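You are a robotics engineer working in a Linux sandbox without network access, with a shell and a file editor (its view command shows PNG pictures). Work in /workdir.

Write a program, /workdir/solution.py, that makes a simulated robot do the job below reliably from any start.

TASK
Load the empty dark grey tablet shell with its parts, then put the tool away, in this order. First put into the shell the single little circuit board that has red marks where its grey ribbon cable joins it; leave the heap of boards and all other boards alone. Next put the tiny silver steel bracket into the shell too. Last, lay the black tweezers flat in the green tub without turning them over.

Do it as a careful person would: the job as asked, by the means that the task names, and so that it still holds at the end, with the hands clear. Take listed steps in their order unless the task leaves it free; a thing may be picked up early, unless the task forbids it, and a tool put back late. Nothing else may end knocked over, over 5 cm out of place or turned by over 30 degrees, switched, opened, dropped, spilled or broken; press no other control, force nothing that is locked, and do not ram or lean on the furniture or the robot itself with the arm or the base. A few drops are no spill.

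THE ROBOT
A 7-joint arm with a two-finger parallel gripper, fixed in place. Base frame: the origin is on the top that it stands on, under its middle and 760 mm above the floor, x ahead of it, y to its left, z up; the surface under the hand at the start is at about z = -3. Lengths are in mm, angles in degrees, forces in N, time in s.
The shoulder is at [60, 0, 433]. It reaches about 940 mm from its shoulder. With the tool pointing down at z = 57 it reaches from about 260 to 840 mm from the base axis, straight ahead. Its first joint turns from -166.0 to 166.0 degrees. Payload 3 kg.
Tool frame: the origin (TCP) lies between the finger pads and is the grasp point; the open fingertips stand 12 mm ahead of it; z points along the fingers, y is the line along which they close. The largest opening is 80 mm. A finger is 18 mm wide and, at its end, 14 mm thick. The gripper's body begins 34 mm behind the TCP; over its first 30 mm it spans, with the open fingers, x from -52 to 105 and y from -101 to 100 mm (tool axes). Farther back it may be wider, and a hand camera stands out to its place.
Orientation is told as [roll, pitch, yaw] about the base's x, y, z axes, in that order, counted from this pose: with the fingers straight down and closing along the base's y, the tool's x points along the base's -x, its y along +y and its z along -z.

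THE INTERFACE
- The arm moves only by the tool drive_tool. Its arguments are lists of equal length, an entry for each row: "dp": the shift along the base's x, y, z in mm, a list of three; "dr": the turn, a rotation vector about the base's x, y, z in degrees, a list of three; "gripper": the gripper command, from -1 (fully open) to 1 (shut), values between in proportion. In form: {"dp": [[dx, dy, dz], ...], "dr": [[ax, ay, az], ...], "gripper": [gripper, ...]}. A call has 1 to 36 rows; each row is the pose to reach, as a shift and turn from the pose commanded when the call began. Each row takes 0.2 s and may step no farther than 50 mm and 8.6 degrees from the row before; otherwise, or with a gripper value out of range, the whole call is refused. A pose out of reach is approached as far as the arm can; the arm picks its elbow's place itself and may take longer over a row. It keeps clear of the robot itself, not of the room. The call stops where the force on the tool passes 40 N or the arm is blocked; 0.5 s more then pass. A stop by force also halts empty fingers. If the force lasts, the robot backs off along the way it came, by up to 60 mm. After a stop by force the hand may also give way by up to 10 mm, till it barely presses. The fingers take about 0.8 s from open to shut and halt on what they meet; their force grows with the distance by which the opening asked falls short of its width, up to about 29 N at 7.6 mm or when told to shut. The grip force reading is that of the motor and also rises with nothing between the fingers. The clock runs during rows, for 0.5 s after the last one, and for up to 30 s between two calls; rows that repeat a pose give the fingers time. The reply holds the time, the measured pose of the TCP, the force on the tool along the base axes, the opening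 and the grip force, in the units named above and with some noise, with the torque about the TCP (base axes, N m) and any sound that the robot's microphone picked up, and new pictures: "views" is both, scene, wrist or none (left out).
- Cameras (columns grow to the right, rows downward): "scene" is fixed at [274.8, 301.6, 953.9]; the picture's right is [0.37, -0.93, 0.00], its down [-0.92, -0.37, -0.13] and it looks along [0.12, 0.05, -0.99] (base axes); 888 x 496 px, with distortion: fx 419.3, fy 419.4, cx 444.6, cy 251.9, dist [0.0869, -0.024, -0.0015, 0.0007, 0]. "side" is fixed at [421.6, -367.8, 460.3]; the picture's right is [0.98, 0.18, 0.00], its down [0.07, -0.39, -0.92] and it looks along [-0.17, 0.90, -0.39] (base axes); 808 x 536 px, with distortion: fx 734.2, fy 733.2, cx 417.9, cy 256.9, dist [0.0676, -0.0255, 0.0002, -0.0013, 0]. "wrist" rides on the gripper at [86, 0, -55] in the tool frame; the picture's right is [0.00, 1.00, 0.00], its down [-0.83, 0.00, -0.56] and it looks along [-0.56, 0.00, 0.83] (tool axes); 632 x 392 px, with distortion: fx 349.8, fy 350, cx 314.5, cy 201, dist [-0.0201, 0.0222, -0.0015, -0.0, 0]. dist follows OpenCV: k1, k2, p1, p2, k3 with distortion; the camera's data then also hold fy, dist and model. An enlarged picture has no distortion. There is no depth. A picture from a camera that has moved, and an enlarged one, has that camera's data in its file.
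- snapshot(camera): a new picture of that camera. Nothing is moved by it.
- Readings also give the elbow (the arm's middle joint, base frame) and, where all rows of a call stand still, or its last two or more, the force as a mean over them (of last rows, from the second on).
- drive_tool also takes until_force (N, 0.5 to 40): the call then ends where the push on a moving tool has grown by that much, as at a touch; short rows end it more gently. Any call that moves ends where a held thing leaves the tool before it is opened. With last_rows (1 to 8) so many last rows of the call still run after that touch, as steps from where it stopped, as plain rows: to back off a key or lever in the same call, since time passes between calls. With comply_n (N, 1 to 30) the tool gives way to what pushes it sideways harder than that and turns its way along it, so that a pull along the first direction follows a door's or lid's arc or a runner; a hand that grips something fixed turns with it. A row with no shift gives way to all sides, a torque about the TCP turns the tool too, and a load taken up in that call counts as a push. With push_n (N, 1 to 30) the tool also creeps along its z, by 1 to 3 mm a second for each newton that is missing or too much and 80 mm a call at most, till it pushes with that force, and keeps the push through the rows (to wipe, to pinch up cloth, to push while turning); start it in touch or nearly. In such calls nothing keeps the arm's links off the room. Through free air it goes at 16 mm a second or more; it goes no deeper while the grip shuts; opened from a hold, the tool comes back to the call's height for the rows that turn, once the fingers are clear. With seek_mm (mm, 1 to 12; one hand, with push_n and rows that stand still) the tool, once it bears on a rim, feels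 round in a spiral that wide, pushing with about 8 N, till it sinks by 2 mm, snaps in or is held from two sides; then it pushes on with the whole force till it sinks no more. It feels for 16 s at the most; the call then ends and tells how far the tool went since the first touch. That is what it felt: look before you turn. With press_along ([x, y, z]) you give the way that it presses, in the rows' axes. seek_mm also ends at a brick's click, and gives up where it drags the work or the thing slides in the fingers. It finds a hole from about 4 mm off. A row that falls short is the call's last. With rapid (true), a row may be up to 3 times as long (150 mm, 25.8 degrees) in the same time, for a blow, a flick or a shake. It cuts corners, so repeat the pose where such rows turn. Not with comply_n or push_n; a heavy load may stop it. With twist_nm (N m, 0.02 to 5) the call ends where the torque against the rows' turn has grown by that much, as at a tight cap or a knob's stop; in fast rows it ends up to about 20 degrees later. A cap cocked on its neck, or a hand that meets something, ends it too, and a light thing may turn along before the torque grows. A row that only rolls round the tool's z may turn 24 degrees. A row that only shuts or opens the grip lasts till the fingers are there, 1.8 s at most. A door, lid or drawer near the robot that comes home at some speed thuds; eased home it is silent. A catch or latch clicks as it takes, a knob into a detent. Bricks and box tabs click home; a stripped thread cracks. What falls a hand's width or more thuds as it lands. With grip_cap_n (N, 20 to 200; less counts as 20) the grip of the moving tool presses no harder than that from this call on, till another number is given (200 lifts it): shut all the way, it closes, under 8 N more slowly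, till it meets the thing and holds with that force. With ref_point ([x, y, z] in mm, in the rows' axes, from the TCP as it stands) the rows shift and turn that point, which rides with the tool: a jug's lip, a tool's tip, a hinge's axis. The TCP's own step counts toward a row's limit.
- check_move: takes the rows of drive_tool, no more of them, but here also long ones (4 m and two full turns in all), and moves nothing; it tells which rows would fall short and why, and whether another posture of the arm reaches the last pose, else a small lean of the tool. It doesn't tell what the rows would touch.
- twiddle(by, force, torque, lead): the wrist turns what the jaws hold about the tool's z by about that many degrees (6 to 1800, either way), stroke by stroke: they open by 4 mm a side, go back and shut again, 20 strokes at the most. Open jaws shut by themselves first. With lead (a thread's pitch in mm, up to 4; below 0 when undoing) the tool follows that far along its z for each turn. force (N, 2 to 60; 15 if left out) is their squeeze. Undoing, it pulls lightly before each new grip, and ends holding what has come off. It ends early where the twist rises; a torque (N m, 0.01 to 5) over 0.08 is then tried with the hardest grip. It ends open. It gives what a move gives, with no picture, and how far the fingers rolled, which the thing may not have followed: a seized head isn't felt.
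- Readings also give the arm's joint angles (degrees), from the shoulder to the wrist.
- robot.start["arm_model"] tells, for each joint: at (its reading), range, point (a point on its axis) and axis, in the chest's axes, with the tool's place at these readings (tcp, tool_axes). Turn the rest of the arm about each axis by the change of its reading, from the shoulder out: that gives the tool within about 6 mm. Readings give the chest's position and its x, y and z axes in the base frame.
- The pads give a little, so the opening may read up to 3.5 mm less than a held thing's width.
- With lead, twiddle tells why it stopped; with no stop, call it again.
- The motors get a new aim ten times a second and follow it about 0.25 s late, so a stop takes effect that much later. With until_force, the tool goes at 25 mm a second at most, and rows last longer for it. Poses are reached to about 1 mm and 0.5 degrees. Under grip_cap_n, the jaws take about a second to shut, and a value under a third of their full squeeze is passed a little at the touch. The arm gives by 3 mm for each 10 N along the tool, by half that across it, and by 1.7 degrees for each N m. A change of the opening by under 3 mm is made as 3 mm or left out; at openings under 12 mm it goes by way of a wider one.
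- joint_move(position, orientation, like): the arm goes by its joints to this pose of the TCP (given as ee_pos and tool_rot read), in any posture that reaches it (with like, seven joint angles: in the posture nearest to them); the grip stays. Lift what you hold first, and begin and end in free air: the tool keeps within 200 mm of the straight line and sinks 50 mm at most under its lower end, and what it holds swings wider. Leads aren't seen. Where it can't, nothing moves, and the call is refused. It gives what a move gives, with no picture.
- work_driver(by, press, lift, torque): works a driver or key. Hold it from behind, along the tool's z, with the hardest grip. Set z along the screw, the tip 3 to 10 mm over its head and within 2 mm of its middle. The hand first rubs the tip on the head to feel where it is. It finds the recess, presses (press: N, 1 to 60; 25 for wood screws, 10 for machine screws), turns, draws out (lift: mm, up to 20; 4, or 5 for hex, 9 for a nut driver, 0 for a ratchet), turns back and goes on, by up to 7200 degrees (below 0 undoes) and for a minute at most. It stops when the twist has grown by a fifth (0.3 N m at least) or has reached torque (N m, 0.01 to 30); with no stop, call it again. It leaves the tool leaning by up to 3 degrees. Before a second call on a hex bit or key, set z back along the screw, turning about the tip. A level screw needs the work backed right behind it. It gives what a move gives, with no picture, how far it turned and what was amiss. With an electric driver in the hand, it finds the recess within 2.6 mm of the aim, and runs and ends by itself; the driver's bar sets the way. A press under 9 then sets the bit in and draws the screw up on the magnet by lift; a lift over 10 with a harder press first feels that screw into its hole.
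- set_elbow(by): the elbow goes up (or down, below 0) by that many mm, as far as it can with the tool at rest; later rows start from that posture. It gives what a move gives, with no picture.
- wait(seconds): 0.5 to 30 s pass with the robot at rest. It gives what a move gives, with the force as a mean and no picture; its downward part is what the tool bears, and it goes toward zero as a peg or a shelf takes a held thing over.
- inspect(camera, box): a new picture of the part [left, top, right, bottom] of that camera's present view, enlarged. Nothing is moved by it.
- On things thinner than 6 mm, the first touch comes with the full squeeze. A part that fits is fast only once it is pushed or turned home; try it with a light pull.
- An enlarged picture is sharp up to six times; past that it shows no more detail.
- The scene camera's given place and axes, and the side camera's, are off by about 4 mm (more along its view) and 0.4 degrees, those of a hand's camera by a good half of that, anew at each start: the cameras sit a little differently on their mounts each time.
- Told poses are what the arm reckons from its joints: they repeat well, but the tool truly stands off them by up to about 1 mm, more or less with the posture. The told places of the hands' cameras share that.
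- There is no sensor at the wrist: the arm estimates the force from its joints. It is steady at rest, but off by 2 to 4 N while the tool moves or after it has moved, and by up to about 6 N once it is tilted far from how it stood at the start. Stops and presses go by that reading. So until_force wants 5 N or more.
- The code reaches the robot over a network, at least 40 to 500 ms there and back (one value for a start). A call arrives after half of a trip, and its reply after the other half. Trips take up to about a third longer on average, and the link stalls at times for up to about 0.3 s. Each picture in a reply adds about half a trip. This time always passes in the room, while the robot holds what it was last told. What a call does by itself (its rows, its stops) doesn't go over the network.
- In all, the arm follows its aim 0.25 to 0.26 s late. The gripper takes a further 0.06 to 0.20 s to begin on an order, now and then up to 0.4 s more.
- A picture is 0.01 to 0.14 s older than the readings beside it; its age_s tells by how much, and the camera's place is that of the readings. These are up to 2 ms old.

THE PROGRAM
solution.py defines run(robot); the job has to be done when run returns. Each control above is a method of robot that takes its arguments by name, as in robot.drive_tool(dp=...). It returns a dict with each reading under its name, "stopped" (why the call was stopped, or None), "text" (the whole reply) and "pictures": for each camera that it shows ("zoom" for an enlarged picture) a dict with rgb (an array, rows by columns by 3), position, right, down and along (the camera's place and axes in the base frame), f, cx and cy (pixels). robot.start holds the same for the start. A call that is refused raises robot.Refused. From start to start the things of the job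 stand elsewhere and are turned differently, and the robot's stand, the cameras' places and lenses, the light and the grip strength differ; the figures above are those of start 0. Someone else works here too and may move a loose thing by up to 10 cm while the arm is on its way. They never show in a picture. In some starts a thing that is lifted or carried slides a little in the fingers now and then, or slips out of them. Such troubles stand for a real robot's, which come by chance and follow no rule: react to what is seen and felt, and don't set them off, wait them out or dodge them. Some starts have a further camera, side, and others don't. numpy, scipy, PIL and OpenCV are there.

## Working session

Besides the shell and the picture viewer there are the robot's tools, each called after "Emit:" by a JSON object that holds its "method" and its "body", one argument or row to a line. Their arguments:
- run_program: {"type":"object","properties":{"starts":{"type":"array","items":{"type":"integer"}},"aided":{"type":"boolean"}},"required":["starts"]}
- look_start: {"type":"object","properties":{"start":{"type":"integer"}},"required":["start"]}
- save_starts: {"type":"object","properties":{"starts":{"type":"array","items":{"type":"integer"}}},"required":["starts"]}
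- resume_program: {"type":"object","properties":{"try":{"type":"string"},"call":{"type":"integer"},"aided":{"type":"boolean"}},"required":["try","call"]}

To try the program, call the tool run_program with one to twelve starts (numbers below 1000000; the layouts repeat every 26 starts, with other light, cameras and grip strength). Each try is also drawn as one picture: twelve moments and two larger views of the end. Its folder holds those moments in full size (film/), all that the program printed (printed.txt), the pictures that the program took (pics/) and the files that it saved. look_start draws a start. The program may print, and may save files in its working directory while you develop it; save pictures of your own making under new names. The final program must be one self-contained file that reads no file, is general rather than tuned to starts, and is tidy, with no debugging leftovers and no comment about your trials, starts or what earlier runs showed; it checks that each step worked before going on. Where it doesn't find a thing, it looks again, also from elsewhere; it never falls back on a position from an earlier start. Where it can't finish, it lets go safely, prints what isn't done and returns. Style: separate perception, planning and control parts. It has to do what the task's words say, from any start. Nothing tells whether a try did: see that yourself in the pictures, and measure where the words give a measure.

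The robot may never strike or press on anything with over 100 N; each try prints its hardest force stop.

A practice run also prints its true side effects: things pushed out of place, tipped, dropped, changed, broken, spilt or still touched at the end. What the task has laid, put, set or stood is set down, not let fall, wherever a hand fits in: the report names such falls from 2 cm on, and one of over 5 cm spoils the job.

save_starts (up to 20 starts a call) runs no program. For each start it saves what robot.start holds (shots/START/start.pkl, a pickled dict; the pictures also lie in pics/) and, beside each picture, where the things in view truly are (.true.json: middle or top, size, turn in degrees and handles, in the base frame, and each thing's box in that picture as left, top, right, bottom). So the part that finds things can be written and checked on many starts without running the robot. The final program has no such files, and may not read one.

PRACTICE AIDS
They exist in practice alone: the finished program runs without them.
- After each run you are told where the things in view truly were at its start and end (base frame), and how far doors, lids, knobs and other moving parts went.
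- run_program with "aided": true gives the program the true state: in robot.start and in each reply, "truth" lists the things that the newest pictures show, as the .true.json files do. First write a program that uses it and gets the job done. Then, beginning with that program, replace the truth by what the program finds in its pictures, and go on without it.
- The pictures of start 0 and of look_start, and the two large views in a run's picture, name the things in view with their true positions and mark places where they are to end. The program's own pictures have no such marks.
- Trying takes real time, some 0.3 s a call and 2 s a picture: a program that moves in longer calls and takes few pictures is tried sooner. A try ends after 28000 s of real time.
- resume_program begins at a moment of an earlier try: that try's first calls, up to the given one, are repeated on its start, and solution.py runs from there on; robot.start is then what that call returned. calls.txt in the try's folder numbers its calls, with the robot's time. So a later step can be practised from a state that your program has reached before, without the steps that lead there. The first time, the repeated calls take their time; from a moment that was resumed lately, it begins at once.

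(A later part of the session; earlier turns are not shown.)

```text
truly, at the end (base frame, mm): returned board middle [463.0, -550.0, 5.0], turned -142.0 degrees; tablet shell middle [443.0, -576.0, 5.0], turned 102.0 degrees; steel bracket middle [447.0, -604.0, 5.0], turned -158.0 degrees; tweezers middle [390.0, -756.0, 6.0], turned -21.0 degrees; green pass tub inside top [415.0, -758.0, 2.0], turned 90.0 degrees; ribbon cable middle [427.0, -578.0, 4.0], turned to 0.6 degrees (shut 0.0, open 120.0); ribbon cable middle [375.0, -619.0, 5.0], turned to -3.3 degrees (shut 0.0, open 120.0); foam sheet middle [379.0, -567.0, 0.0], its own corners [[532.0, -664.0, 1.0], [511.0, -477.0, 1.0], [226.0, -471.0, -2.0], [247.0, -658.0, -2.0]], 100% lying open; green pass tub middle [415.0, -758.0, 18.0], turned 90.0 degrees; tweezer leg middle [387.0, -758.0, 6.0], turned to -0.0 degrees (shut 0.0, open 3.0); strap snap middle [548.0, -469.0, 11.0], turned -46.0 degrees; wrist strap middle [522.0, -441.0, 11.0], its own corners [[545.0, -464.0, 1.0], [543.0, -466.0, 1.0], [543.0, -466.0, 22.0], [545.0, -463.0, 22.0]], 17% lying open; sponge middle [635.0, -590.0, 16.0]; charging board middle [431.0, -367.0, 1.0], turned 52.0 degrees; charging board middle [472.0, -357.0, 2.0], turned 35.0 degrees; charging board middle [427.0, -345.0, 13.0], turned 38.0 degrees
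truly, parts that move: ribbon cable turns from 0 (shut) to 120 (open) degrees: -2.4 at the start, -2.4 to -2.4 on the way, -2.4 at the end; ribbon cable turns from 0 (shut) to 120 (open) degrees: 4.2 at the start, 4.2 to 4.2 on the way, 4.2 at the end; ribbon cable turns from 0 (shut) to 120 (open) degrees: 4.4 at the start, 4.4 to 4.4 on the way, 4.4 at the end; ribbon cable turns from 0 (shut) to 120 (open) degrees: 4.4 at the start, 4.4 to 4.4 on the way, 4.4 at the end; ribbon cable turns from 0 (shut) to 120 (open) degrees: 8.2 at the start, 8.2 to 8.7 on the way, 8.7 at the end; tweezer leg turns from 0 (shut) to 3 (open) degrees: -0 at the start, -0 to 2.8 on the way, -0 at the end; ribbon cable turns from 0 (shut) to 120 (open) degrees: 9.1 at the start, 9.1 to 9.1 on the way, 9.1 at the end; ribbon cable turns from 0 (shut) to 120 (open) degrees: 4.4 at the start, 4.4 to 4.4 on the way, 4.4 at the end
Done: board into the shell.
Done: bracket into the shell.
Done: tweezers into the tub.

start 2083: the program ran to its end; ended at 276 s after 130 calls; force stops 0; side effects: none; picture: runs/061_start2083/film.png
truly, at the start (base frame, mm): returned board middle [670.0, -619.0, 34.0], turned -90.0 degrees; tablet shell middle [440.0, -573.0, 5.0], turned 97.0 degrees; steel bracket middle [624.0, -597.0, 34.0], turned -148.0 degrees; tweezers middle [530.0, -705.0, 4.0], turned -10.0 degrees; green pass tub inside top [450.0, -780.0, 2.0], turned 90.0 degrees; cover tray middle [610.0, -67.0, 185.0], turned -89.0 degrees; foam tray middle [606.0, -64.0, 144.0], turned 91.0 degrees; foam tray middle [600.0, -67.0, 103.0], turned 91.0 degrees; foam tray middle [596.0, -63.0, 62.0], turned 90.0 degrees; foam tray middle [588.0, -67.0, 21.0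], turned 91.0 degrees; face-down charging board middle [455.0, -247.0, 9.0], turned -36.0 degrees; face-down charging board middle [432.0, -254.0, 15.0], turned -7.0 degrees; ribbon cable middle [478.0, -260.0, 14.0], turned to -2.4 degrees (shut 0.0, open 120.0); charging board middle [426.0, -245.0, 8.0], turned -10.0 degrees; ribbon cable middle [471.0, -254.0, 7.0], turned to -1.1 degrees (shut 0.0, open 120.0); charging board middle [436.0, -246.0, 4.0], turned -16.0 degrees
truly, at the end (base frame, mm): returned board middle [482.0, -563.0, 5.0], turned -154.0 degrees; tablet shell middle [440.0, -574.0, 5.0], turned 98.0 degrees; steel bracket middle [410.0, -558.0, 5.0], turned -155.0 degrees; tweezers middle [399.0, -750.0, 6.0], turned -23.0 degrees; green pass tub inside top [417.0, -756.0, 2.0], turned 89.0 degrees; foam sheet middle [379.0, -567.0, 0.0], its own corners [[532.0, -664.0, 1.0], [511.0, -477.0, 1.0], [226.0, -471.0, -2.0], [247.0, -658.0, -2.0]], 100% lying open; ribbon cable middle [440.0, -583.0, 4.0], turned to 0.6 degrees (shut 0.0, open 120.0); ribbon cable middle [381.0, -612.0, 5.0], turned to -2.7 degrees (shut 0.0, open 120.0); wrist strap middle [522.0, -441.0, 11.0], its own corners [[546.0, -463.0, 1.0], [543.0, -466.0, 1.0], [543.0, -466.0, 22.0], [546.0, -463.0, 22.0]], 17% lying open; strap snap middle [548.0, -468.0, 11.0], turned -46.0 degrees; charging board middle [431.0, -367.0, 1.0], turned 52.0 degrees; tweezer leg middle [397.0, -752.0, 6.0], turned to -0.0 degrees (shut 0.0, open 3.0); charging board middle [427.0, -344.0, 13.0], turned 38.0 degrees; green pass tub middle [417.0, -756.0, 18.0], turned 89.0 degrees; charging board middle [443.0, -346.0, 5.0], turned 42.0 degrees; charging board middle [472.0, -357.0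, 2.0], turned 35.0 degrees
truly, parts that move: ribbon cable turns from 0 (shut) to 120 (open) degrees: -2.4 at the start, -2.4 to -2.4 on the way, -2.4 at the end; ribbon cable turns from 0 (shut) to 120 (open) degrees: -1.1 at the start, -1.1 to -1.1 on the way, -1.1 at the end; ribbon cable turns from 0 (shut) to 120 (open) degrees: 4.4 at the start, 4.4 to 4.4 on the way, 4.4 at the end; ribbon cable turns from 0 (shut) to 120 (open) degrees: 8.2 at the start, 8.2 to 8.8 on the way, 8.8 at the end; tweezer leg turns from 0 (shut) to 3 (open) degrees: -0 at the start, -0 to 2.8 on the way, -0 at the end; ribbon cable turns from 0 (shut) to 120 (open) degrees: 4.4 at the start, 4.4 to 4.4 on the way, 4.4 at the end; ribbon cable turns from 0 (shut) to 120 (open) degrees: 9.1 at the start, 9.1 to 9.1 on the way, 9.1 at the end; ribbon cable turns from 0 (shut) to 120 (open) degrees: 4.3 at the start, 4.3 to 4.3 on the way, 4.3 at the end
Done: board into the shell.
Done: bracket into the shell.
Done: tweezers into the tub.

start 2122: the program ran to its end; ended at 181 s after 91 calls; force stops 0; side effects: none; picture: runs/061_start2122/film.png
truly, at the start (base frame, mm): returned board middle [488.0, 531.0, 34.0], turned -45.0 degrees; tablet shell middle [245.0, 357.0, 6.0], turned 137.0 degrees; steel bracket middle [484.0, 553.0, 34.0], turned 41.0 degrees; tweezers middle [588.0, 363.0, 4.0], turned 100.0 degrees; green pass tub inside top [445.0, 262.0, 2.0], turned 135.0 degrees; emergency stop middle [625.0, 38.0, 86.0], slid to 0.0 (shut 0.0, open 6.0); green pass tub middle [445.0, 262.0, 18.0], turned 135.0 degrees; belt speed dial middle [634.0, -52.0, 65.0], turned to 0.0 degrees (shut 0.0, open 90.0); belt stop button middle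 [687.0, -16.0, 62.0], slid to -0.0 (shut 0.0, open 4.0); tweezer leg middle [591.0, 362.0, 4.0], turned to -0.0 degrees (shut 0.0, open 3.0); belt mains switch middle [677.0, -96.0, 65.0], turned to 90.0 degrees (shut 0.0, open 90.0); belt start button middle [723.0, -51.0, 62.0], slid to -0.0 (shut 0.0, open 4.0); screw shaker middle [739.0, 265.0, 15.0], turned 155.0 degrees; ribbon cable middle [459.0, -144.0, 3.0], turned to -0.6 degrees (shut 0.0, open 120.0); ribbon cable middle [566.0, 452.0, 21.0], turned to 8.2 degrees (shut 0.0, open 120.0); foam sheet middle [245.0, 362.0, 0.0], its own corners [[421.0, 401.0, 1.0], [274.0, 519.0, 1.0], [68.0, 322.0, -2.0], [216.0, 204.0, -2.0]], 100% lying open
truly, at the end (base frame, mm): returned board middle [214.0, 324.0, 5.0], turned 26.0 degrees; tablet shell middle [245.0, 357.0, 5.0], turned 137.0 degrees; steel bracket middle [243.0, 385.0, 5.0], turned 45.0 degrees; tweezers middle [443.0, 263.0, 6.0], turned 45.0 degrees; green pass tub inside top [445.0, 262.0, 2.0], turned 135.0 degrees; ribbon cable middle [255.0, 344.0, 4.0], turned to 0.6 degrees (shut 0.0, open 120.0); foam sheet middle [245.0, 362.0, 0.0], its own corners [[421.0, 401.0, 1.0], [274.0, 519.0, 1.0], [68.0, 322.0, -2.0], [216.0, 204.0, -2.0]], 100% lying open; ribbon cable middle [314.0, 373.0, 4.0], turned to -0.6 degrees (shut 0.0, open 120.0); wrist strap middle [257.0, 552.0, 11.0], its own corners [[289.0, 553.0, 1.0], [289.0, 549.0, 1.0], [289.0, 549.0, 22.0], [289.0, 553.0, 22.0]], 17% lying open; strap snap middle [294.0, 551.0, 11.0], turned -1.0 degrees; charging board middle [140.0, 540.0, 1.0], turned 97.0 degrees; charging board middle [121.0, 553.0, 13.0], turned 83.0 degrees; charging board middle [134.0, 563.0, 5.0], turned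 87.0 degrees; green pass tub middle [445.0, 262.0, 18.0], turned 135.0 degrees; charging board middle [162.0, 576.0, 2.0], turned 80.0 degrees; tweezer leg middle [444.0, 259.0, 6.0], turned to -0.0 degrees (shut 0.0, open 3.0)
truly, parts that move: emergency stop slides from 0 (shut) to 6 (open) mm: 0 at the start, 0 to 0 on the way, 0 at the end; belt speed dial turns from 0 (shut) to 90 (open) degrees: 0 at the start, 0 to 0 on the way, 0 at the end; belt stop button slides from 0 (shut) to 4 (open) mm: -0 at the start, -0 to -0 on the way, -0 at the end; tweezer leg turns from 0 (shut) to 3 (open) degrees: -0 at the start, -0 to 2.8 on the way, -0 at the end; belt mains switch turns from 0 (shut) to 90 (open) degrees: 90 at the start, 90 to 90 on the way, 90 at the end; belt start button slides from 0 (shut) to 4 (open) mm: -0 at the start, -0 to -0 on the way, -0 at the end; ribbon cable turns from 0 (shut) to 120 (open) degrees: -0.6 at the start, -0.6 to -0.6 on the way, -0.6 at the end; ribbon cable turns from 0 (shut) to 120 (open) degrees: 8.2 at the start, 8.2 to 8.8 on the way, 8.8 at the end
Done: board into the shell.
Done: bracket into the shell.
Done: tweezers into the tub.

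start 1006: the program ran to its end; ended at 200 s after 90 calls; force stops 0; side effects: none; picture: runs/061_start1006/film.png
truly, at the start (base frame, mm): returned board middle [417.0, 601.0, 34.0], turned -45.0 degrees; tablet shell middle [251.0, 458.0, 5.0], turned 156.0 degrees; steel bracket middle [387.0, 567.0, 34.0], turned 25.0 degrees; tweezers middle [576.0, 501.0, 4.0], turned -14.0 degrees; green pass tub inside top [375.0, 332.0, 2.0], turned 135.0 degrees; belt tray middle [-131.0, 460.0, 4.0], turned 135.0 degrees; charging board middle [-10.0, 608.0, 3.0], turned 67.0 degrees; charging board middle [8.0, 624.0, 10.0], turned 71.0 degrees; charging board middle [26.0, 611.0, 3.0], turned 81.0 degrees; foam sheet middle [174.0, 432.0, 0.0], its own corners [[351.0, 472.0, 1.0], [203.0, 590.0, 1.0], [-2.0, 393.0, -2.0], [145.0, 275.0, -2.0]], 100% lying open; charging board middle [51.0, 624.0, 13.0], turned 83.0 degrees; face-down charging board middle [-6.0, 634.0, 5.0], turned 64.0 degrees; charging board middle [69.0, 611.0, 1.0], turned 97.0 degrees; charging board middle [43.0, 644.0, 15.0], turned 75.0 degrees; charging board middle [23.0, 636.0, 5.0], turned 77.0 degrees; face-down charging board middle [-38.0, 636.0, 2.0], turned 52.0 degrees
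truly, at the end (base frame, mm): returned board middle [245.0, 490.0, 5.0], turned -84.0 degrees; tablet shell middle [252.0, 457.0, 5.0], turned 157.0 degrees; steel bracket middle [290.0, 457.0, 5.0], turned 65.0 degrees; tweezers middle [376.0, 332.0, 6.0], turned 45.0 degrees; green pass tub inside top [375.0, 332.0, 2.0], turned 135.0 degrees; ribbon cable middle [250.0, 444.0, 4.0], turned to 0.6 degrees (shut 0.0, open 120.0); ribbon cable middle [257.0, 378.0, 5.0], turned to -3.1 degrees (shut 0.0, open 120.0); foam sheet middle [174.0, 432.0, 0.0], its own corners [[351.0, 472.0, 1.0], [203.0, 590.0, 1.0], [-2.0, 393.0, -2.0], [145.0, 275.0, -2.0]], 100% lying open; green pass tub middle [375.0, 332.0, 18.0], turned 135.0 degrees; tweezer leg middle [377.0, 328.0, 6.0], turned to -0.0 degrees (shut 0.0, open 3.0); strap snap middle [224.0, 622.0, 11.0], turned -1.0 degrees; sponge middle [404.0, 587.0, 16.0]; wrist strap middle [186.0, 622.0, 11.0], its own corners [[219.0, 624.0, 1.0], [218.0, 620.0, 1.0], [218.0, 620.0, 22.0], [218.0, 624.0, 22.0]], 17% lying open; earth cord middle [279.0, 700.0, 2.0]; charging board middle [69.0, 611.0, 1.0], turned 97.0 degrees; charging board middle [91.0, 647.0, 2.0], turned 80.0 degrees
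truly, parts that move: ribbon cable turns from 0 (shut) to 120 (open) degrees: 4.4 at the start, 4.4 to 4.5 on the way, 4.4 at the end; ribbon cable turns from 0 (shut) to 120 (open) degrees: 8.2 at the start, 8.2 to 8.8 on the way, 8.8 at the end; tweezer leg turns from 0 (shut) to 3 (open) degrees: -0 at the start, -0 to 2.8 on the way, -0 at the end; ribbon cable turns from 0 (shut) to 120 (open) degrees: -8.6 at the start, -8.6 to -8.6 on the way, -8.6 at the end; ribbon cable turns from 0 (shut) to 120 (open) degrees: 6.8 at the start, 6.8 to 7 on the way, 7 at the end; ribbon cable turns from 0 (shut) to 120 (open) degrees: 9 at the start, 9 to 9 on the way, 9 at the end; ribbon cable turns from 0 (shut) to 120 (open) degrees: 9.1 at the start, 9.1 to 9.1 on the way, 9.1 at the end; ribbon cable turns from 0 (shut) to 120 (open) degrees: 14.3 at the start, 14.3 to 14.3 on the way, 14.3 at the end
Done: board into the shell.
Done: bracket into the shell.
Done: tweezers into the tub.

start 2080: the program ran to its end; ended at 200 s after 87 calls; force stops 0; side effects: none; picture: runs/061_start2080/film.png
truly, at the start (base frame, mm): returned board middle [417.0, 601.0, 34.0], turned -45.0 degrees; tablet shell middle [236.0, 449.0, 5.0], turned -45.0 degrees; steel bracket middle [371.0, 588.0, 34.0], turned -161.0 degrees; tweezers middle [523.0, 249.0, 4.0], turned 148.0 degrees; green pass tub inside top [375.0, 332.0, 2.0], turned 135.0 degrees; strap snap middle [224.0, 622.0, 11.0], turned -1.0 degrees; wrist strap middle [186.0, 622.0, 11.0], its own corners [[219.0, 624.0, 1.0], [218.0, 620.0, 1.0], [218.0, 620.0, 22.0], [218.0, 624.0, 22.0]], 17% lying open; foam sheet middle [174.0, 432.0, 0.0], its own corners [[351.0, 472.0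, 1.0], [203.0, 590.0, 1.0], [-2.0, 393.0, -2.0], [145.0, 275.0, -2.0]], 100% lying open; charging board middle [69.0, 611.0, 1.0], turned 97.0 degrees; charging board middle [85.0, 667.0, 17.0], turned 88.0 degrees; sponge middle [403.0, 587.0, 16.0]; charging board middle [51.0, 624.0, 13.0], turned 83.0 degrees; charging board middle [91.0, 647.0, 2.0], turned 80.0 degrees; charging board middle [61.0, 655.0, 19.0], turned 81.0 degrees; charging board middle [80.0, 658.0, 9.0], turned 84.0 degrees; charging board middle [63.0, 634.0, 5.0], turned 87.0 degrees
truly, at the end (base frame, mm): returned board middle [201.0, 425.0, 5.0], turned 25.0 degrees; tablet shell middle [236.0, 449.0, 5.0], turned -45.0 degrees; steel bracket middle [240.0, 486.0, 5.0], turned -154.0 degrees; tweezers middle [378.0, 332.0, 6.0], turned -135.0 degrees; green pass tub inside top [375.0, 332.0, 2.0], turned 135.0 degrees; ribbon cable middle [242.0, 445.0, 4.0], turned to 0.6 degrees (shut 0.0, open 120.0); ribbon cable middle [302.0, 473.0, 5.0], turned to -2.7 degrees (shut 0.0, open 120.0); foam sheet middle [174.0, 432.0, 0.0], its own corners [[351.0, 472.0, 1.0], [203.0, 590.0, 1.0], [-2.0, 393.0, -2.0], [145.0, 275.0, -2.0]], 100% lying open; strap snap middle [224.0, 622.0, 11.0], turned -1.0 degrees; wrist strap middle [186.0, 622.0, 11.0], its own corners [[219.0, 624.0, 1.0], [218.0, 620.0, 1.0], [218.0, 620.0, 22.0], [218.0, 624.0, 22.0]], 17% lying open; sponge middle [399.0, 584.0, 16.0]; green pass tub middle [375.0, 332.0, 18.0], turned 135.0 degrees; tweezer leg middle [377.0, 335.0, 6.0], turned to -0.0 degrees (shut 0.0, open 3.0); charging board middle [69.0, 611.0, 1.0], turned 97.0 degrees; charging board middle [91.0, 647.0, 2.0], turned 80.0 degrees; charging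 board middle [51.0, 624.0, 13.0], turned 83.0 degrees
truly, parts that move: ribbon cable turns from 0 (shut) to 120 (open) degrees: 4.4 at the start, 4.4 to 4.4 on the way, 4.4 at the end; ribbon cable turns from 0 (shut) to 120 (open) degrees: 8.2 at the start, 8.2 to 9.2 on the way, 9.2 at the end; ribbon cable turns from 0 (shut) to 120 (open) degrees: -8.6 at the start, -8.6 to -8.6 on the way, -8.6 at the end; ribbon cable turns from 0 (shut) to 120 (open) degrees: 4.1 at the start, 4.1 to 4.1 on the way, 4.1 at the end; ribbon cable turns from 0 (shut) to 120 (open) degrees: 9.1 at the start, 9.1 to 9.1 on the way, 9.1 at the end; ribbon cable turns from 0 (shut) to 120 (open) degrees: 3.6 at the start, 3.6 to 3.6 on the way, 3.6 at the end; ribbon cable turns from 0 (shut) to 120 (open) degrees: 4.6 at the start, 4.6 to 4.6 on the way, 4.6 at the end; ribbon cable turns from 0 (shut) to 120 (open) degrees: 13 at the start, 13 to 13 on the way, 13 at the end
Done: board into the shell.
Done: bracket into the shell.
Done: tweezers into the tub.

start 2008: the program ran to its end; ended at 188 s after 89 calls; force stops 0; side effects: none; picture: runs/061_start2008/film.png
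truly, at the start (base frame, mm): returned board middle [346.0, 601.0, 34.0], turned -45.0 degrees; tablet shell middle [185.0, 435.0, 5.0], turned 142.0 degrees; steel bracket middle [315.0, 604.0, 34.0], turned 27.0 degrees; tweezers middle [424.0, 523.0, 4.0], turned 152.0 degrees; green pass tub inside top [304.0, 332.0, 2.0], turned 135.0 degrees; charging board middle [-20.0, 624.0, 13.0], turned 83.0 degrees; charging board middle [-45.0, 611.0, 3.0], turned 81.0 degrees; charging board middle [-63.0, 624.0, 10.0], turned 71.0 degrees; charging board middle [-80.0, 608.0, 3.0], turned 67.0 degrees; charging board middle [-1.0, 611.0, 1.0], turned 97.0 degrees; foam sheet middle [103.0, 432.0, 0.0], its own corners [[280.0, 472.0, 1.0], [133.0, 590.0, 1.0], [-73.0, 393.0, -2.0], [74.0, 275.0, -2.0]], 100% lying open; charging board middle [-27.0, 644.0, 15.0], turned 75.0 degrees; charging board middle [-10.0, 655.0, 19.0], turned 81.0 degrees; charging board middle [-8.0, 634.0, 5.0], turned 87.0 degrees; charging board middle [-48.0, 636.0, 5.0], turned 77.0 degrees; face-down charging board middle [-77.0, 634.0, 5.0], turned 64.0 degrees
truly, at the end (base frame, mm): returned board middle [202.0, 473.0, 5.0], turned -108.0 degrees; tablet shell middle [185.0, 435.0, 5.0], turned 142.0 degrees; steel bracket middle [146.0, 435.0, 5.0], turned 44.0 degrees; tweezers middle [302.0, 332.0, 6.0], turned 44.0 degrees; green pass tub inside top [304.0, 332.0, 2.0], turned 135.0 degrees; ribbon cable middle [188.0, 429.0, 4.0], turned to 0.6 degrees (shut 0.0, open 120.0); ribbon cable middle [168.0, 367.0, 5.0], turned to -2.7 degrees (shut 0.0, open 120.0); foam sheet middle [103.0, 432.0, 0.0], its own corners [[280.0, 472.0, 1.0], [133.0, 590.0, 1.0], [-73.0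, 393.0, -2.0], [74.0, 275.0, -2.0]], 100% lying open; green pass tub middle [304.0, 332.0, 18.0], turned 135.0 degrees; tweezer leg middle [303.0, 329.0, 6.0], turned to -0.0 degrees (shut 0.0, open 3.0); strap snap middle [153.0, 622.0, 11.0], turned -1.0 degrees; wrist strap middle [115.0, 622.0, 11.0], its own corners [[148.0, 624.0, 1.0], [148.0, 620.0, 1.0], [148.0, 620.0, 22.0], [148.0, 624.0, 22.0]], 17% lying open; sponge middle [333.0, 587.0, 16.0]; charging board middle [-1.0, 611.0, 1.0], turned 97.0 degrees; charging board middle [-20.0, 624.0, 13.0], turned 83.0 degrees; charging board middle [20.0, 647.0, 2.0], turned 80.0 degrees
truly, parts that move: ribbon cable turns from 0 (shut) to 120 (open) degrees: 4.4 at the start, 4.4 to 4.4 on the way, 4.4 at the end; ribbon cable turns from 0 (shut) to 120 (open) degrees: 8.2 at the start, 8.2 to 8.7 on the way, 8.7 at the end; tweezer leg turns from 0 (shut) to 3 (open) degrees: -0 at the start, -0 to 2.8 on the way, -0 at the end; ribbon cable turns from 0 (shut) to 120 (open) degrees: -8.6 at the start, -8.6 to -8.6 on the way, -8.6 at the end; ribbon cable turns from 0 (shut) to 120 (open) degrees: 4.5 at the start, 3.7 to 4.5 on the way, 3.7 at the end; ribbon cable turns from 0 (shut) to 120 (open) degrees: 8.9 at the start, 8.9 to 9.1 on the way, 9.1 at the end; ribbon cable turns from 0 (shut) to 120 (open) degrees: 3.9 at the start, 3.9 to 3.9 on the way, 3.9 at the end; ribbon cable turns from 0 (shut) to 120 (open) degrees: 9 at the start, 9 to 9 on the way, 9 at the end
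Done: board into the shell.
Done: bracket into the shell.
Done: tweezers into the tub.
```

View /workdir/runs/061_start2003/film.png

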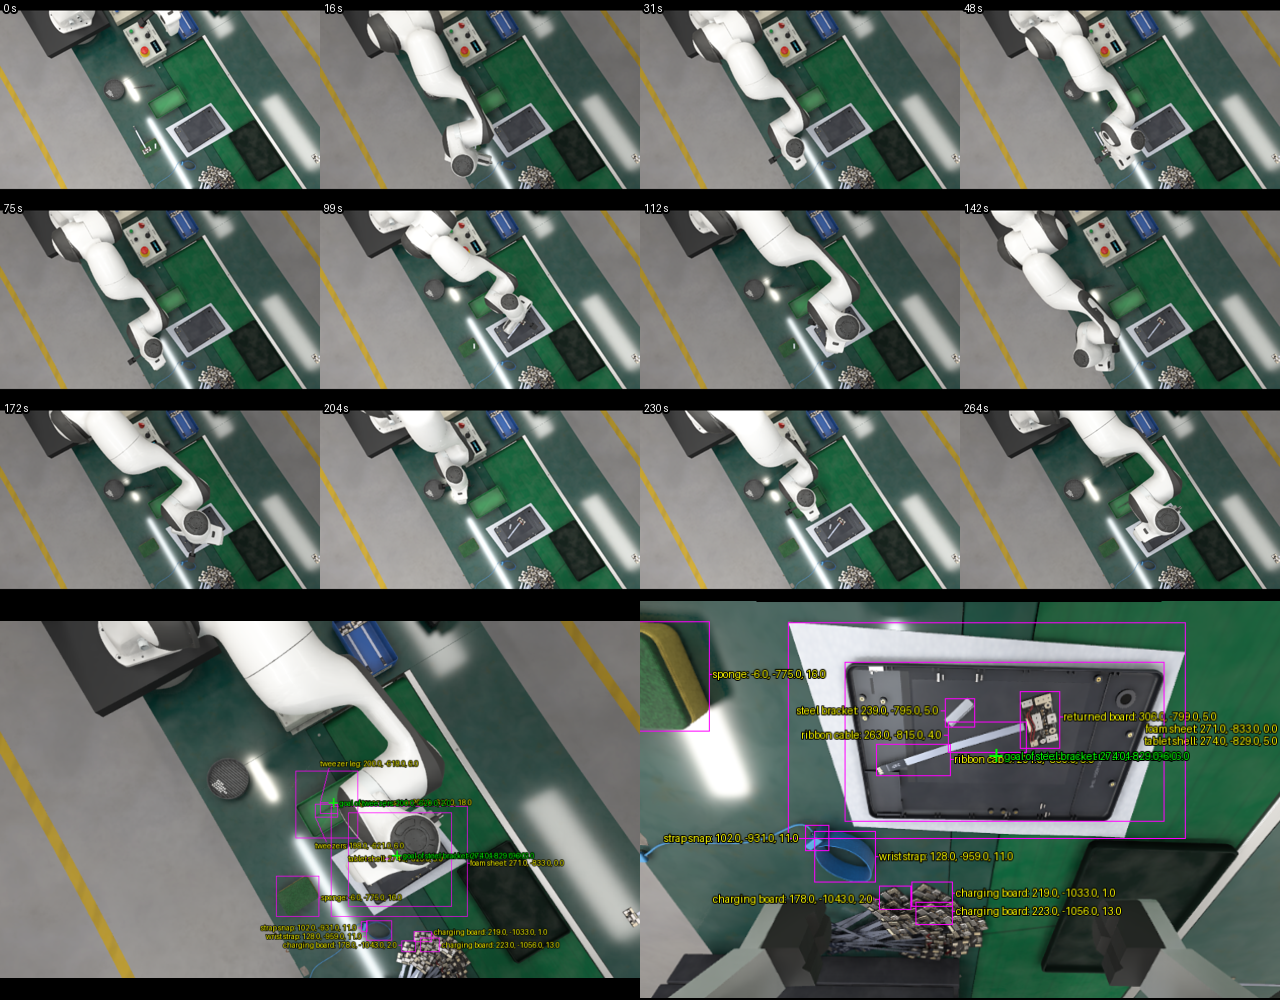

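Emit:
{"method": "run_program", "body": {
  "starts": [520002,520031,520059,520086,520113,520140,520167,520194,520222,520249,520277,520308]
}}

```text
start 520002: the program ran to its end; ended at 221 s after 90 calls; force stops 0; side effects: none; picture: runs/062_start520002/film.png
truly, at the start (base frame, mm): returned board middle [270.0, 720.0, 34.0], turned 0.0 degrees; tablet shell middle [273.0, 493.0, 5.0], turned 162.0 degrees; steel bracket middle [278.0, 682.0, 34.0], turned 70.0 degrees; tweezers middle [575.0, 506.0, 4.0], turned -67.0 degrees; green pass tub inside top [430.0, 500.0, 2.0], turned 180.0 degrees; foam sheet middle [218.0, 429.0, 0.0], its own corners [[314.0, 581.0, 1.0], [127.0, 561.0, 1.0], [121.0, 276.0, -2.0], [308.0, 297.0, -2.0]], 100% lying open; wrist strap middle [92.0, 571.0, 11.0], its own corners [[114.0, 595.0, 1.0], [117.0, 593.0, 1.0], [116.0, 592.0, 22.0], [114.0, 595.0, 22.0]], 17% lying open; charging board middle [17.0, 481.0, 1.0], turned 142.0 degrees; charging board middle [-5.0, 477.0, 13.0], turned 128.0 degrees; strap snap middle [119.0, 598.0, 11.0], turned 44.0 degrees; charging board middle [-14.0, 451.0, 3.0], turned 126.0 degrees; charging board middle [-3.0, 493.0, 5.0], turned 132.0 degrees; charging board middle [-25.0, 486.0, 15.0], turned 120.0 degrees; charging board middle [-20.0, 506.0, 19.0], turned 126.0 degrees; charging board middle [-16.0, 499.0, 11.0], turned 122.0 degrees; charging board middle [7.0, 522.0, 2.0], turned 125.0 degrees
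truly, at the end (base frame, mm): returned board middle [261.0, 452.0, 5.0], turned 52.0 degrees; tablet shell middle [273.0, 493.0, 5.0], turned 163.0 degrees; steel bracket middle [261.0, 518.0, 5.0], turned 42.0 degrees; tweezers middle [431.0, 498.0, 6.0], turned -89.0 degrees; green pass tub inside top [430.0, 500.0, 2.0], turned 180.0 degrees; ribbon cable middle [289.0, 488.0, 4.0], turned to 0.6 degrees (shut 0.0, open 120.0); ribbon cable middle [330.0, 540.0, 4.0], turned to -0.6 degrees (shut 0.0, open 120.0); foam sheet middle [218.0, 429.0, 0.0], its own corners [[314.0, 581.0, 1.0], [127.0, 561.0, 1.0], [121.0, 276.0, -2.0], [308.0, 297.0, -2.0]], 100% lying open; strap snap middle [119.0, 598.0, 11.0], turned 44.0 degrees; green pass tub middle [430.0, 500.0, 18.0], turned 180.0 degrees; tweezer leg middle [428.0, 499.0, 6.0], turned to -0.0 degrees (shut 0.0, open 3.0); wrist strap middle [92.0, 571.0, 11.0], its own corners [[114.0, 595.0, 1.0], [117.0, 593.0, 1.0], [116.0, 592.0, 22.0], [114.0, 595.0, 22.0]], 17% lying open; sponge middle [270.0, 700.0, 16.0]; charging board middle [17.0, 481.0, 1.0], turned 142.0 degrees; earth cord middle [103.0, 692.0, 2.0]; charging board middle [7.0, 522.0, 2.0], turned 125.0 degrees
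truly, parts that move: ribbon cable turns from 0 (shut) to 120 (open) degrees: 4.4 at the start, 4.4 to 7 on the way, 7 at the end; ribbon cable turns from 0 (shut) to 120 (open) degrees: 8.2 at the start, 8.2 to 8.9 on the way, 8.9 at the end; ribbon cable turns from 0 (shut) to 120 (open) degrees: -8.6 at the start, -8.6 to -8.6 on the way, -8.6 at the end; ribbon cable turns from 0 (shut) to 120 (open) degrees: 7 at the start, 7 to 7 on the way, 7 at the end; ribbon cable turns from 0 (shut) to 120 (open) degrees: 9 at the start, 9 to 9 on the way, 9 at the end; ribbon cable turns from 0 (shut) to 120 (open) degrees: 9.1 at the start, 9.1 to 9.1 on the way, 9.1 at the end; ribbon cable turns from 0 (shut) to 120 (open) degrees: 14.1 at the start, 14.1 to 14.1 on the way, 14.1 at the end; ribbon cable turns from 0 (shut) to 120 (open) degrees: 6.1 at the start, 6.1 to 6.1 on the way, 6.1 at the end
Done: board into the shell.
Done: bracket into the shell.
Done: tweezers into the tub.

start 520031: the program ran to its end; ended at 235 s after 92 calls; force stops 0; side effects: none; picture: runs/062_start520031/film.png
truly, at the start (base frame, mm): returned board middle [417.0, 531.0, 34.0], turned -45.0 degrees; tablet shell middle [204.0, 389.0, 5.0], turned 56.0 degrees; steel bracket middle [377.0, 501.0, 34.0], turned -117.0 degrees; tweezers middle [510.0, 193.0, 4.0], turned -70.0 degrees; green pass tub inside top [375.0, 262.0, 2.0], turned 135.0 degrees; emergency stop middle [554.0, 38.0, 86.0], slid to 0.0 (shut 0.0, open 6.0); belt stop button middle [617.0, -16.0, 62.0], slid to -0.0 (shut 0.0, open 4.0); belt speed dial middle [563.0, -52.0, 65.0], turned to 0.0 degrees (shut 0.0, open 90.0); belt start button middle [652.0, -51.0, 62.0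], slid to -0.0 (shut 0.0, open 4.0); belt mains switch middle [607.0, -96.0, 65.0], turned to 90.0 degrees (shut 0.0, open 90.0); tweezer leg middle [507.0, 194.0, 4.0], turned to -0.0 degrees (shut 0.0, open 3.0); screw shaker middle [668.0, 265.0, 15.0], turned 155.0 degrees; green pass tub middle [375.0, 262.0, 18.0], turned 135.0 degrees; test button middle [755.0, -143.0, 57.0], slid to -0.0 (shut 0.0, open 4.0); tester power switch middle [712.0, -186.0, 60.0], turned to 0.0 degrees (shut 0.0, open 90.0); blue test tub middle [407.0, -194.0, 18.0], turned -135.0 degrees
truly, at the end (base frame, mm): returned board middle [170.0, 413.0, 5.0], turned -14.0 degrees; tablet shell middle [204.0, 389.0, 5.0], turned 56.0 degrees; steel bracket middle [211.0, 361.0, 5.0], turned 178.0 degrees; tweezers middle [371.0, 261.0, 6.0], turned 45.0 degrees; green pass tub inside top [375.0, 262.0, 2.0], turned 135.0 degrees; foam sheet middle [174.0, 362.0, 0.0], its own corners [[351.0, 401.0, 1.0], [203.0, 519.0, 1.0], [-2.0, 322.0, -2.0], [145.0, 204.0, -2.0]], 100% lying open; ribbon cable middle [214.0, 402.0, 4.0], turned to 0.6 degrees (shut 0.0, open 120.0); ribbon cable middle [278.0, 385.0, 4.0], turned to -0.6 degrees (shut 0.0, open 120.0); green pass tub middle [375.0, 262.0, 18.0], turned 135.0 degrees; tweezer leg middle [372.0, 258.0, 6.0], turned to -0.0 degrees (shut 0.0, open 3.0); wrist strap middle [186.0, 552.0, 11.0], its own corners [[219.0, 553.0, 1.0], [218.0, 549.0, 1.0], [218.0, 549.0, 22.0], [218.0, 553.0, 22.0]], 17% lying open; strap snap middle [224.0, 551.0, 11.0], turned -1.0 degrees; charging board middle [69.0, 540.0, 1.0], turned 97.0 degrees; charging board middle [51.0, 553.0, 13.0], turned 83.0 degrees; charging board middle [63.0,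 563.0, 5.0], turned 87.0 degrees; charging board middle [91.0, 576.0, 2.0], turned 80.0 degrees
truly, parts that move: emergency stop slides from 0 (shut) to 6 (open) mm: 0 at the start, 0 to 0 on the way, 0 at the end; belt stop button slides from 0 (shut) to 4 (open) mm: -0 at the start, -0 to -0 on the way, -0 at the end; belt speed dial turns from 0 (shut) to 90 (open) degrees: 0 at the start, 0 to 0 on the way, 0 at the end; belt start button slides from 0 (shut) to 4 (open) mm: -0 at the start, -0 to -0 on the way, -0 at the end; belt mains switch turns from 0 (shut) to 90 (open) degrees: 90 at the start, 90 to 90 on the way, 90 at the end; tweezer leg turns from 0 (shut) to 3 (open) degrees: -0 at the start, -0 to 2.8 on the way, -0 at the end; test button slides from 0 (shut) to 4 (open) mm: -0 at the start, -0 to -0 on the way, -0 at the end; tester power switch turns from 0 (shut) to 90 (open) degrees: 0 at the start, 0 to 0 on the way, 0 at the end
Done: board into the shell.
Done: bracket into the shell.
Done: tweezers into the tub.

start 520059: the program ran to its end; ended at 197 s after 89 calls; force stops 0; side effects: none; picture: runs/062_start520059/film.png
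truly, at the start (base frame, mm): returned board middle [170.0, 720.0, 34.0], turned 0.0 degrees; tablet shell middle [173.0, 486.0, 5.0], turned -2.0 degrees; steel bracket middle [151.0, 685.0, 34.0], turned -14.0 degrees; tweezers middle [480.0, 513.0, 4.0], turned 162.0 degrees; green pass tub inside top [330.0, 500.0, 2.0], turned 180.0 degrees; green pass tub middle [330.0, 500.0, 18.0], turned 180.0 degrees; ribbon cable middle [626.0, 223.0, 3.0], turned to -0.6 degrees (shut 0.0, open 120.0); emergency stop middle [615.0, 469.0, 86.0], slid to 0.0 (shut 0.0, open 6.0); ribbon cable middle [626.0, 177.0, 3.0], turned to -0.6 degrees (shut 0.0, open 120.0); tweezer leg middle [482.0, 515.0, 4.0], turned to -0.0 degrees (shut 0.0, open 3.0); foam sheet middle [118.0, 429.0, 0.0], its own corners [[214.0, 582.0, 1.0], [27.0, 561.0, 1.0], [21.0, 276.0, -2.0], [208.0, 297.0, -2.0]], 100% lying open; blue test tub middle [675.0, 200.0, 18.0], turned -90.0 degrees; belt speed dial middle [685.0, 411.0, 65.0], turned to 0.0 degrees (shut 0.0, open 90.0); ribbon cable middle [692.0, 223.0, 3.0], turned to 0.6 degrees (shut 0.0, open 120.0); ribbon cable middle [692.0, 177.0, 3.0], turned to 0.6 degrees (shut 0.0, open 120.0); belt stop button middle [697.0, 475.0, 62.0], slid to -0.0 (shut 0.0, open 4.0)
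truly, at the end (base frame, mm): returned board middle [153.0, 513.0, 5.0], turned -62.0 degrees; tablet shell middle [173.0, 486.0, 5.0], turned -2.0 degrees; steel bracket middle [152.0, 450.0, 5.0], turned -62.0 degrees; tweezers middle [331.0, 498.0, 6.0], turned -90.0 degrees; green pass tub inside top [330.0, 500.0, 2.0], turned 180.0 degrees; foam sheet middle [118.0, 429.0, 0.0], its own corners [[214.0, 582.0, 1.0], [27.0, 561.0, 1.0], [21.0, 276.0, -2.0], [208.0, 297.0, -2.0]], 100% lying open; ribbon cable middle [175.0, 473.0, 4.0], turned to 0.6 degrees (shut 0.0, open 120.0); ribbon cable middle [206.0, 414.0, 4.0], turned to -0.6 degrees (shut 0.0, open 120.0); green pass tub middle [330.0, 500.0, 18.0], turned 180.0 degrees; tweezer leg middle [328.0, 500.0, 6.0], turned to -0.0 degrees (shut 0.0, open 3.0); wrist strap middle [-8.0, 572.0, 11.0], its own corners [[14.0, 595.0, 1.0], [17.0, 593.0, 1.0], [16.0, 593.0, 22.0], [14.0, 595.0, 22.0]], 17% lying open; strap snap middle [19.0, 598.0, 11.0], turned 44.0 degrees; charging board middle [-83.0, 481.0, 1.0], turned 142.0 degrees; charging board middle [-105.0, 477.0, 13.0], turned 128.0 degrees; charging board middle [-103.0, 493.0, 5.0], turned 132.0 degrees; charging board middle [-93.0, 522.0, 2.0], turned 125.0 degrees
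truly, parts that move: ribbon cable turns from 0 (shut) to 120 (open) degrees: -0.6 at the start, -0.6 to -0.6 on the way, -0.6 at the end; emergency stop slides from 0 (shut) to 6 (open) mm: 0 at the start, 0 to 0 on the way, 0 at the end; ribbon cable turns from 0 (shut) to 120 (open) degrees: -0.6 at the start, -0.6 to -0.6 on the way, -0.6 at the end; tweezer leg turns from 0 (shut) to 3 (open) degrees: -0 at the start, -0 to 2.8 on the way, -0 at the end; belt speed dial turns from 0 (shut) to 90 (open) degrees: 0 at the start, 0 to 0 on the way, 0 at the end; ribbon cable turns from 0 (shut) to 120 (open) degrees: 0.6 at the start, 0.6 to 0.6 on the way, 0.6 at the end; ribbon cable turns from 0 (shut) to 120 (open) degrees: 0.6 at the start, 0.6 to 0.6 on the way, 0.6 at the end; belt stop button slides from 0 (shut) to 4 (open) mm: -0 at the start, -0 to -0 on the way, -0 at the end
Done: board into the shell.
Done: bracket into the shell.
Done: tweezers into the tub.

start 520086: the program ran to its end; ended at 232 s after 89 calls; force stops 0; side effects: none; picture: runs/062_start520086/film.png
truly, at the start (base frame, mm): returned board middle [170.0, 720.0, 34.0], turned 0.0 degrees; tablet shell middle [166.0, 488.0, 5.0], turned 8.0 degrees; steel bracket middle [192.0, 683.0, 34.0], turned -12.0 degrees; tweezers middle [347.0, 755.0, 4.0], turned -154.0 degrees; green pass tub inside top [330.0, 500.0, 2.0], turned 180.0 degrees; emergency stop middle [615.0, 469.0, 86.0], slid to 0.0 (shut 0.0, open 6.0); belt speed dial middle [685.0, 411.0, 65.0], turned to 0.0 degrees (shut 0.0, open 90.0); ribbon cable middle [626.0, 223.0, 3.0], turned to -0.6 degrees (shut 0.0, open 120.0); green pass tub middle [330.0, 500.0, 18.0], turned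 180.0 degrees; belt stop button middle [697.0, 475.0, 62.0], slid to -0.0 (shut 0.0, open 4.0); ribbon cable middle [626.0, 177.0, 3.0], turned to -0.6 degrees (shut 0.0, open 120.0); belt mains switch middle [747.0, 411.0, 65.0], turned to 90.0 degrees (shut 0.0, open 90.0); blue test tub middle [675.0, 200.0, 18.0], turned -90.0 degrees; ribbon cable middle [692.0, 223.0, 3.0], turned to 0.6 degrees (shut 0.0, open 120.0); belt start button middle [747.0, 475.0, 62.0], slid to -0.0 (shut 0.0, open 4.0); ribbon cable middle [692.0, 177.0, 3.0], turned to 0.6 degrees (shut 0.0, open 120.0)
truly, at the end (base frame, mm): returned board middle [155.0, 527.0, 5.0], turned -62.0 degrees; tablet shell middle [166.0, 488.0, 5.0], turned 9.0 degrees; steel bracket middle [152.0, 455.0, 5.0], turned -62.0 degrees; tweezers middle [328.0, 497.0, 6.0], turned 89.0 degrees; green pass tub inside top [325.0, 491.0, 2.0], turned -179.0 degrees; foam sheet middle [118.0, 429.0, 0.0], its own corners [[214.0, 582.0, 1.0], [27.0, 561.0, 1.0], [21.0, 276.0, -2.0], [208.0, 297.0, -2.0]], 100% lying open; ribbon cable middle [208.0, 428.0, 6.0], turned to -4.6 degrees (shut 0.0, open 120.0); ribbon cable middle [177.0, 486.0, 4.0], turned to 0.6 degrees (shut 0.0, open 120.0); green pass tub middle [325.0, 491.0, 18.0], turned -179.0 degrees; tweezer leg middle [331.0, 496.0, 6.0], turned to -0.0 degrees (shut 0.0, open 3.0); wrist strap middle [-8.0, 572.0, 11.0], its own corners [[14.0, 595.0, 1.0], [17.0, 593.0, 1.0], [16.0, 593.0, 22.0], [14.0, 595.0, 22.0]], 17% lying open; strap snap middle [19.0, 598.0, 11.0], turned 44.0 degrees; charging board middle [-83.0, 481.0, 1.0], turned 142.0 degrees; charging board middle [-105.0, 477.0, 13.0], turned 128.0 degrees; sponge middle [171.0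, 697.0, 16.0]; charging board middle [-103.0, 493.0, 5.0], turned 132.0 degrees
truly, parts that move: emergency stop slides from 0 (shut) to 6 (open) mm: 0 at the start, 0 to 0 on the way, 0 at the end; belt speed dial turns from 0 (shut) to 90 (open) degrees: 0 at the start, 0 to 0 on the way, 0 at the end; ribbon cable turns from 0 (shut) to 120 (open) degrees: -0.6 at the start, -0.6 to -0.6 on the way, -0.6 at the end; belt stop button slides from 0 (shut) to 4 (open) mm: -0 at the start, -0 to -0 on the way, -0 at the end; ribbon cable turns from 0 (shut) to 120 (open) degrees: -0.6 at the start, -0.6 to -0.6 on the way, -0.6 at the end; belt mains switch turns from 0 (shut) to 90 (open) degrees: 90 at the start, 90 to 90 on the way, 90 at the end; ribbon cable turns from 0 (shut) to 120 (open) degrees: 0.6 at the start, 0.6 to 0.6 on the way, 0.6 at the end; belt start button slides from 0 (shut) to 4 (open) mm: -0 at the start, -0 to -0 on the way, -0 at the end
Done: board into the shell.
Done: bracket into the shell.
Done: tweezers into the tub.

start 520113: the program ran to its end; ended at 189 s after 86 calls; force stops 0; side effects: none; picture: runs/062_start520113/film.png
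truly, at the start (base frame, mm): returned board middle [270.0, 720.0, 34.0], turned 0.0 degrees; tablet shell middle [273.0, 498.0, 5.0], turned 17.0 degrees; steel bracket middle [270.0, 665.0, 34.0], turned 180.0 degrees; tweezers middle [464.0, 695.0, 4.0], turned 111.0 degrees; green pass tub inside top [430.0, 500.0, 2.0], turned 180.0 degrees; charging board middle [-11.0, 531.0, 17.0], turned 133.0 degrees; charging board middle [-20.0, 506.0, 19.0], turned 126.0 degrees; charging board middle [-32.0, 524.0, 20.0], turned 113.0 degrees; charging board middle [-25.0, 486.0, 15.0], turned 120.0 degrees; charging board middle [-5.0, 477.0, 13.0], turned 128.0 degrees; charging board middle [-8.0, 522.0, 9.0], turned 129.0 degrees; charging board middle [-16.0, 499.0, 11.0], turned 122.0 degrees; charging board middle [-28.0, 526.0, 12.0], turned 133.0 degrees; ribbon cable middle [-46.0, 544.0, 14.0], turned to -9.4 degrees (shut 0.0, open 120.0); ribbon cable middle [-48.0, 526.0, 14.0], turned to -0.2 degrees (shut 0.0, open 120.0); wrist strap middle [92.0, 571.0, 11.0], its own corners [[114.0, 595.0, 1.0], [117.0, 593.0, 1.0], [116.0, 592.0, 22.0], [114.0, 595.0, 22.0]], 17% lying open
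truly, at the end (base frame, mm): returned board middle [255.0, 536.0, 5.0], turned -53.0 degrees; tablet shell middle [273.0, 498.0, 5.0], turned 16.0 degrees; steel bracket middle [263.0, 464.0, 5.0], turned 125.0 degrees; tweezers middle [429.0, 496.0, 6.0], turned 91.0 degrees; green pass tub inside top [430.0, 500.0, 2.0], turned 180.0 degrees; ribbon cable middle [283.0, 499.0, 4.0], turned to 0.6 degrees (shut 0.0, open 120.0); foam sheet middle [218.0, 429.0, 0.0], its own corners [[314.0, 581.0, 1.0], [127.0, 561.0, 1.0], [121.0, 276.0, -2.0], [308.0, 296.0, -2.0]], 100% lying open; ribbon cable middle [322.0, 446.0, 4.0], turned to -0.6 degrees (shut 0.0, open 120.0); green pass tub middle [430.0, 500.0, 18.0], turned 180.0 degrees; tweezer leg middle [431.0, 495.0, 6.0], turned to -0.0 degrees (shut 0.0, open 3.0); strap snap middle [119.0, 598.0, 11.0], turned 44.0 degrees; wrist strap middle [92.0, 571.0, 11.0], its own corners [[114.0, 595.0, 1.0], [117.0, 593.0, 1.0], [116.0, 592.0, 22.0], [114.0, 595.0, 22.0]], 17% lying open; sponge middle [270.0, 701.0, 16.0]; charging board middle [17.0, 481.0, 1.0], turned 142.0 degrees; charging board middle [-5.0, 477.0, 13.0], turned 128.0 degrees; charging board middle [7.0, 522.0, 2.0], turned 125.0 degrees
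truly, parts that move: ribbon cable turns from 0 (shut) to 120 (open) degrees: -9.4 at the start, -9.4 to -9.4 on the way, -9.4 at the end; ribbon cable turns from 0 (shut) to 120 (open) degrees: -0.2 at the start, -0.2 to -0.2 on the way, -0.2 at the end; ribbon cable turns from 0 (shut) to 120 (open) degrees: 4.4 at the start, 4.3 to 4.4 on the way, 4.3 at the end; ribbon cable turns from 0 (shut) to 120 (open) degrees: 8.2 at the start, 8.2 to 8.8 on the way, 8.8 at the end; tweezer leg turns from 0 (shut) to 3 (open) degrees: -0 at the start, -0 to 2.8 on the way, -0 at the end; ribbon cable turns from 0 (shut) to 120 (open) degrees: -8.6 at the start, -8.6 to -8.6 on the way, -8.6 at the end; ribbon cable turns from 0 (shut) to 120 (open) degrees: 4.4 at the start, 4.3 to 4.4 on the way, 4.3 at the end; ribbon cable turns from 0 (shut) to 120 (open) degrees: 8.9 at the start, 8.9 to 8.9 on the way, 8.9 at the end
Done: board into the shell.
Done: bracket into the shell.
Done: tweezers into the tub.

start 520140: the program ran to its end; ended at 195 s after 90 calls; force stops 0; side effects: none; picture: runs/062_start520140/film.png
truly, at the start (base frame, mm): returned board middle [417.0, 601.0, 34.0], turned -45.0 degrees; tablet shell middle [258.0, 431.0, 5.0], turned 137.0 degrees; steel bracket middle [393.0, 560.0, 34.0], turned -180.0 degrees; tweezers middle [559.0, 470.0, 4.0], turned 87.0 degrees; green pass tub inside top [375.0, 332.0, 2.0], turned 135.0 degrees; foam sheet middle [174.0, 432.0, 0.0], its own corners [[351.0, 472.0, 1.0], [203.0, 590.0, 1.0], [-2.0, 393.0, -2.0], [145.0, 275.0, -2.0]], 100% lying open; green pass tub middle [375.0, 332.0, 18.0], turned 135.0 degrees; strap snap middle [224.0, 622.0, 11.0], turned -1.0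 degrees; sponge middle [403.0, 587.0, 16.0]; ribbon cable middle [449.0, 569.0, 31.0], turned to 4.4 degrees (shut 0.0, open 120.0); wrist strap middle [186.0, 622.0, 11.0], its own corners [[219.0, 624.0, 1.0], [218.0, 620.0, 1.0], [218.0, 620.0, 22.0], [218.0, 624.0, 22.0]], 17% lying open; ribbon cable middle [495.0, 523.0, 21.0], turned to 8.1 degrees (shut 0.0, open 120.0); charging board middle [69.0, 611.0, 1.0], turned 97.0 degrees; charging board middle [51.0, 624.0, 13.0], turned 83.0 degrees; charging board middle [91.0, 647.0, 2.0], turned 80.0 degrees; tweezer leg middle [562.0, 468.0, 4.0], turned to -0.0 degrees (shut 0.0, open 3.0)
truly, at the end (base frame, mm): returned board middle [226.0, 400.0, 5.0], turned 26.0 degrees; tablet shell middle [258.0, 431.0, 5.0], turned 137.0 degrees; steel bracket middle [254.0, 462.0, 5.0], turned -173.0 degrees; tweezers middle [373.0, 331.0, 6.0], turned 45.0 degrees; green pass tub inside top [375.0, 332.0, 2.0], turned 135.0 degrees; ribbon cable middle [267.0, 420.0, 4.0], turned to 0.6 degrees (shut 0.0, open 120.0); foam sheet middle [174.0, 432.0, 0.0], its own corners [[351.0, 472.0, 1.0], [203.0, 590.0, 1.0], [-2.0, 393.0, -2.0], [145.0, 275.0, -2.0]], 100% lying open; ribbon cable middle [327.0, 449.0, 4.0], turned to -0.6 degrees (shut 0.0, open 120.0); strap snap middle [224.0, 622.0, 11.0], turned -1.0 degrees; green pass tub middle [375.0, 332.0, 18.0], turned 135.0 degrees; wrist strap middle [186.0, 622.0, 11.0], its own corners [[219.0, 624.0, 1.0], [218.0, 620.0, 1.0], [218.0, 620.0, 22.0], [218.0, 624.0, 22.0]], 17% lying open; tweezer leg middle [374.0, 328.0, 6.0], turned to -0.0 degrees (shut 0.0, open 3.0); sponge middle [402.0, 586.0, 16.0]; charging board middle [69.0, 611.0, 1.0], turned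 97.0 degrees; charging board middle [91.0, 647.0, 2.0], turned 80.0 degrees; charging board middle [51.0, 624.0, 13.0], turned 83.0 degrees
truly, parts that move: ribbon cable turns from 0 (shut) to 120 (open) degrees: 4.4 at the start, 3.7 to 4.7 on the way, 3.7 at the end; ribbon cable turns from 0 (shut) to 120 (open) degrees: 8.1 at the start, 8.1 to 8.9 on the way, 8.9 at the end; tweezer leg turns from 0 (shut) to 3 (open) degrees: -0 at the start, -0 to 2.8 on the way, -0 at the end; ribbon cable turns from 0 (shut) to 120 (open) degrees: -8.6 at the start, -8.6 to -8.6 on the way, -8.6 at the end; ribbon cable turns from 0 (shut) to 120 (open) degrees: 9.1 at the start, 9.1 to 9.1 on the way, 9.1 at the end; ribbon cable turns from 0 (shut) to 120 (open) degrees: 2.9 at the start, 2.9 to 2.9 on the way, 2.9 at the end; ribbon cable turns from 0 (shut) to 120 (open) degrees: 9.3 at the start, 9.3 to 9.3 on the way, 9.3 at the end; ribbon cable turns from 0 (shut) to 120 (open) degrees: 14.3 at the start, 14.3 to 14.3 on the way, 14.3 at the end
Done: board into the shell.
Done: bracket into the shell.
Done: tweezers into the tub.

start 520167: the program ran to its end; ended at 227 s after 87 calls; force stops 0; side effects: none; picture: runs/062_start520167/film.png
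truly, at the start (base frame, mm): returned board middle [-20.0, -730.0, 34.0], turned 90.0 degrees; tablet shell middle [215.0, -764.0, 5.0], turned 92.0 degrees; steel bracket middle [17.0, -731.0, 34.0], turned 49.0 degrees; tweezers middle [174.0, -370.0, 4.0], turned 85.0 degrees; green pass tub inside top [200.0, -570.0, 2.0], turned -90.0 degrees; screw shaker middle [-10.0, -365.0, 15.0], turned -70.0 degrees; ribbon cable middle [-20.0, -619.0, 21.0], turned to 8.2 degrees (shut 0.0, open 120.0); ribbon cable middle [-20.0, -684.0, 31.0], turned to 4.4 degrees (shut 0.0, open 120.0)
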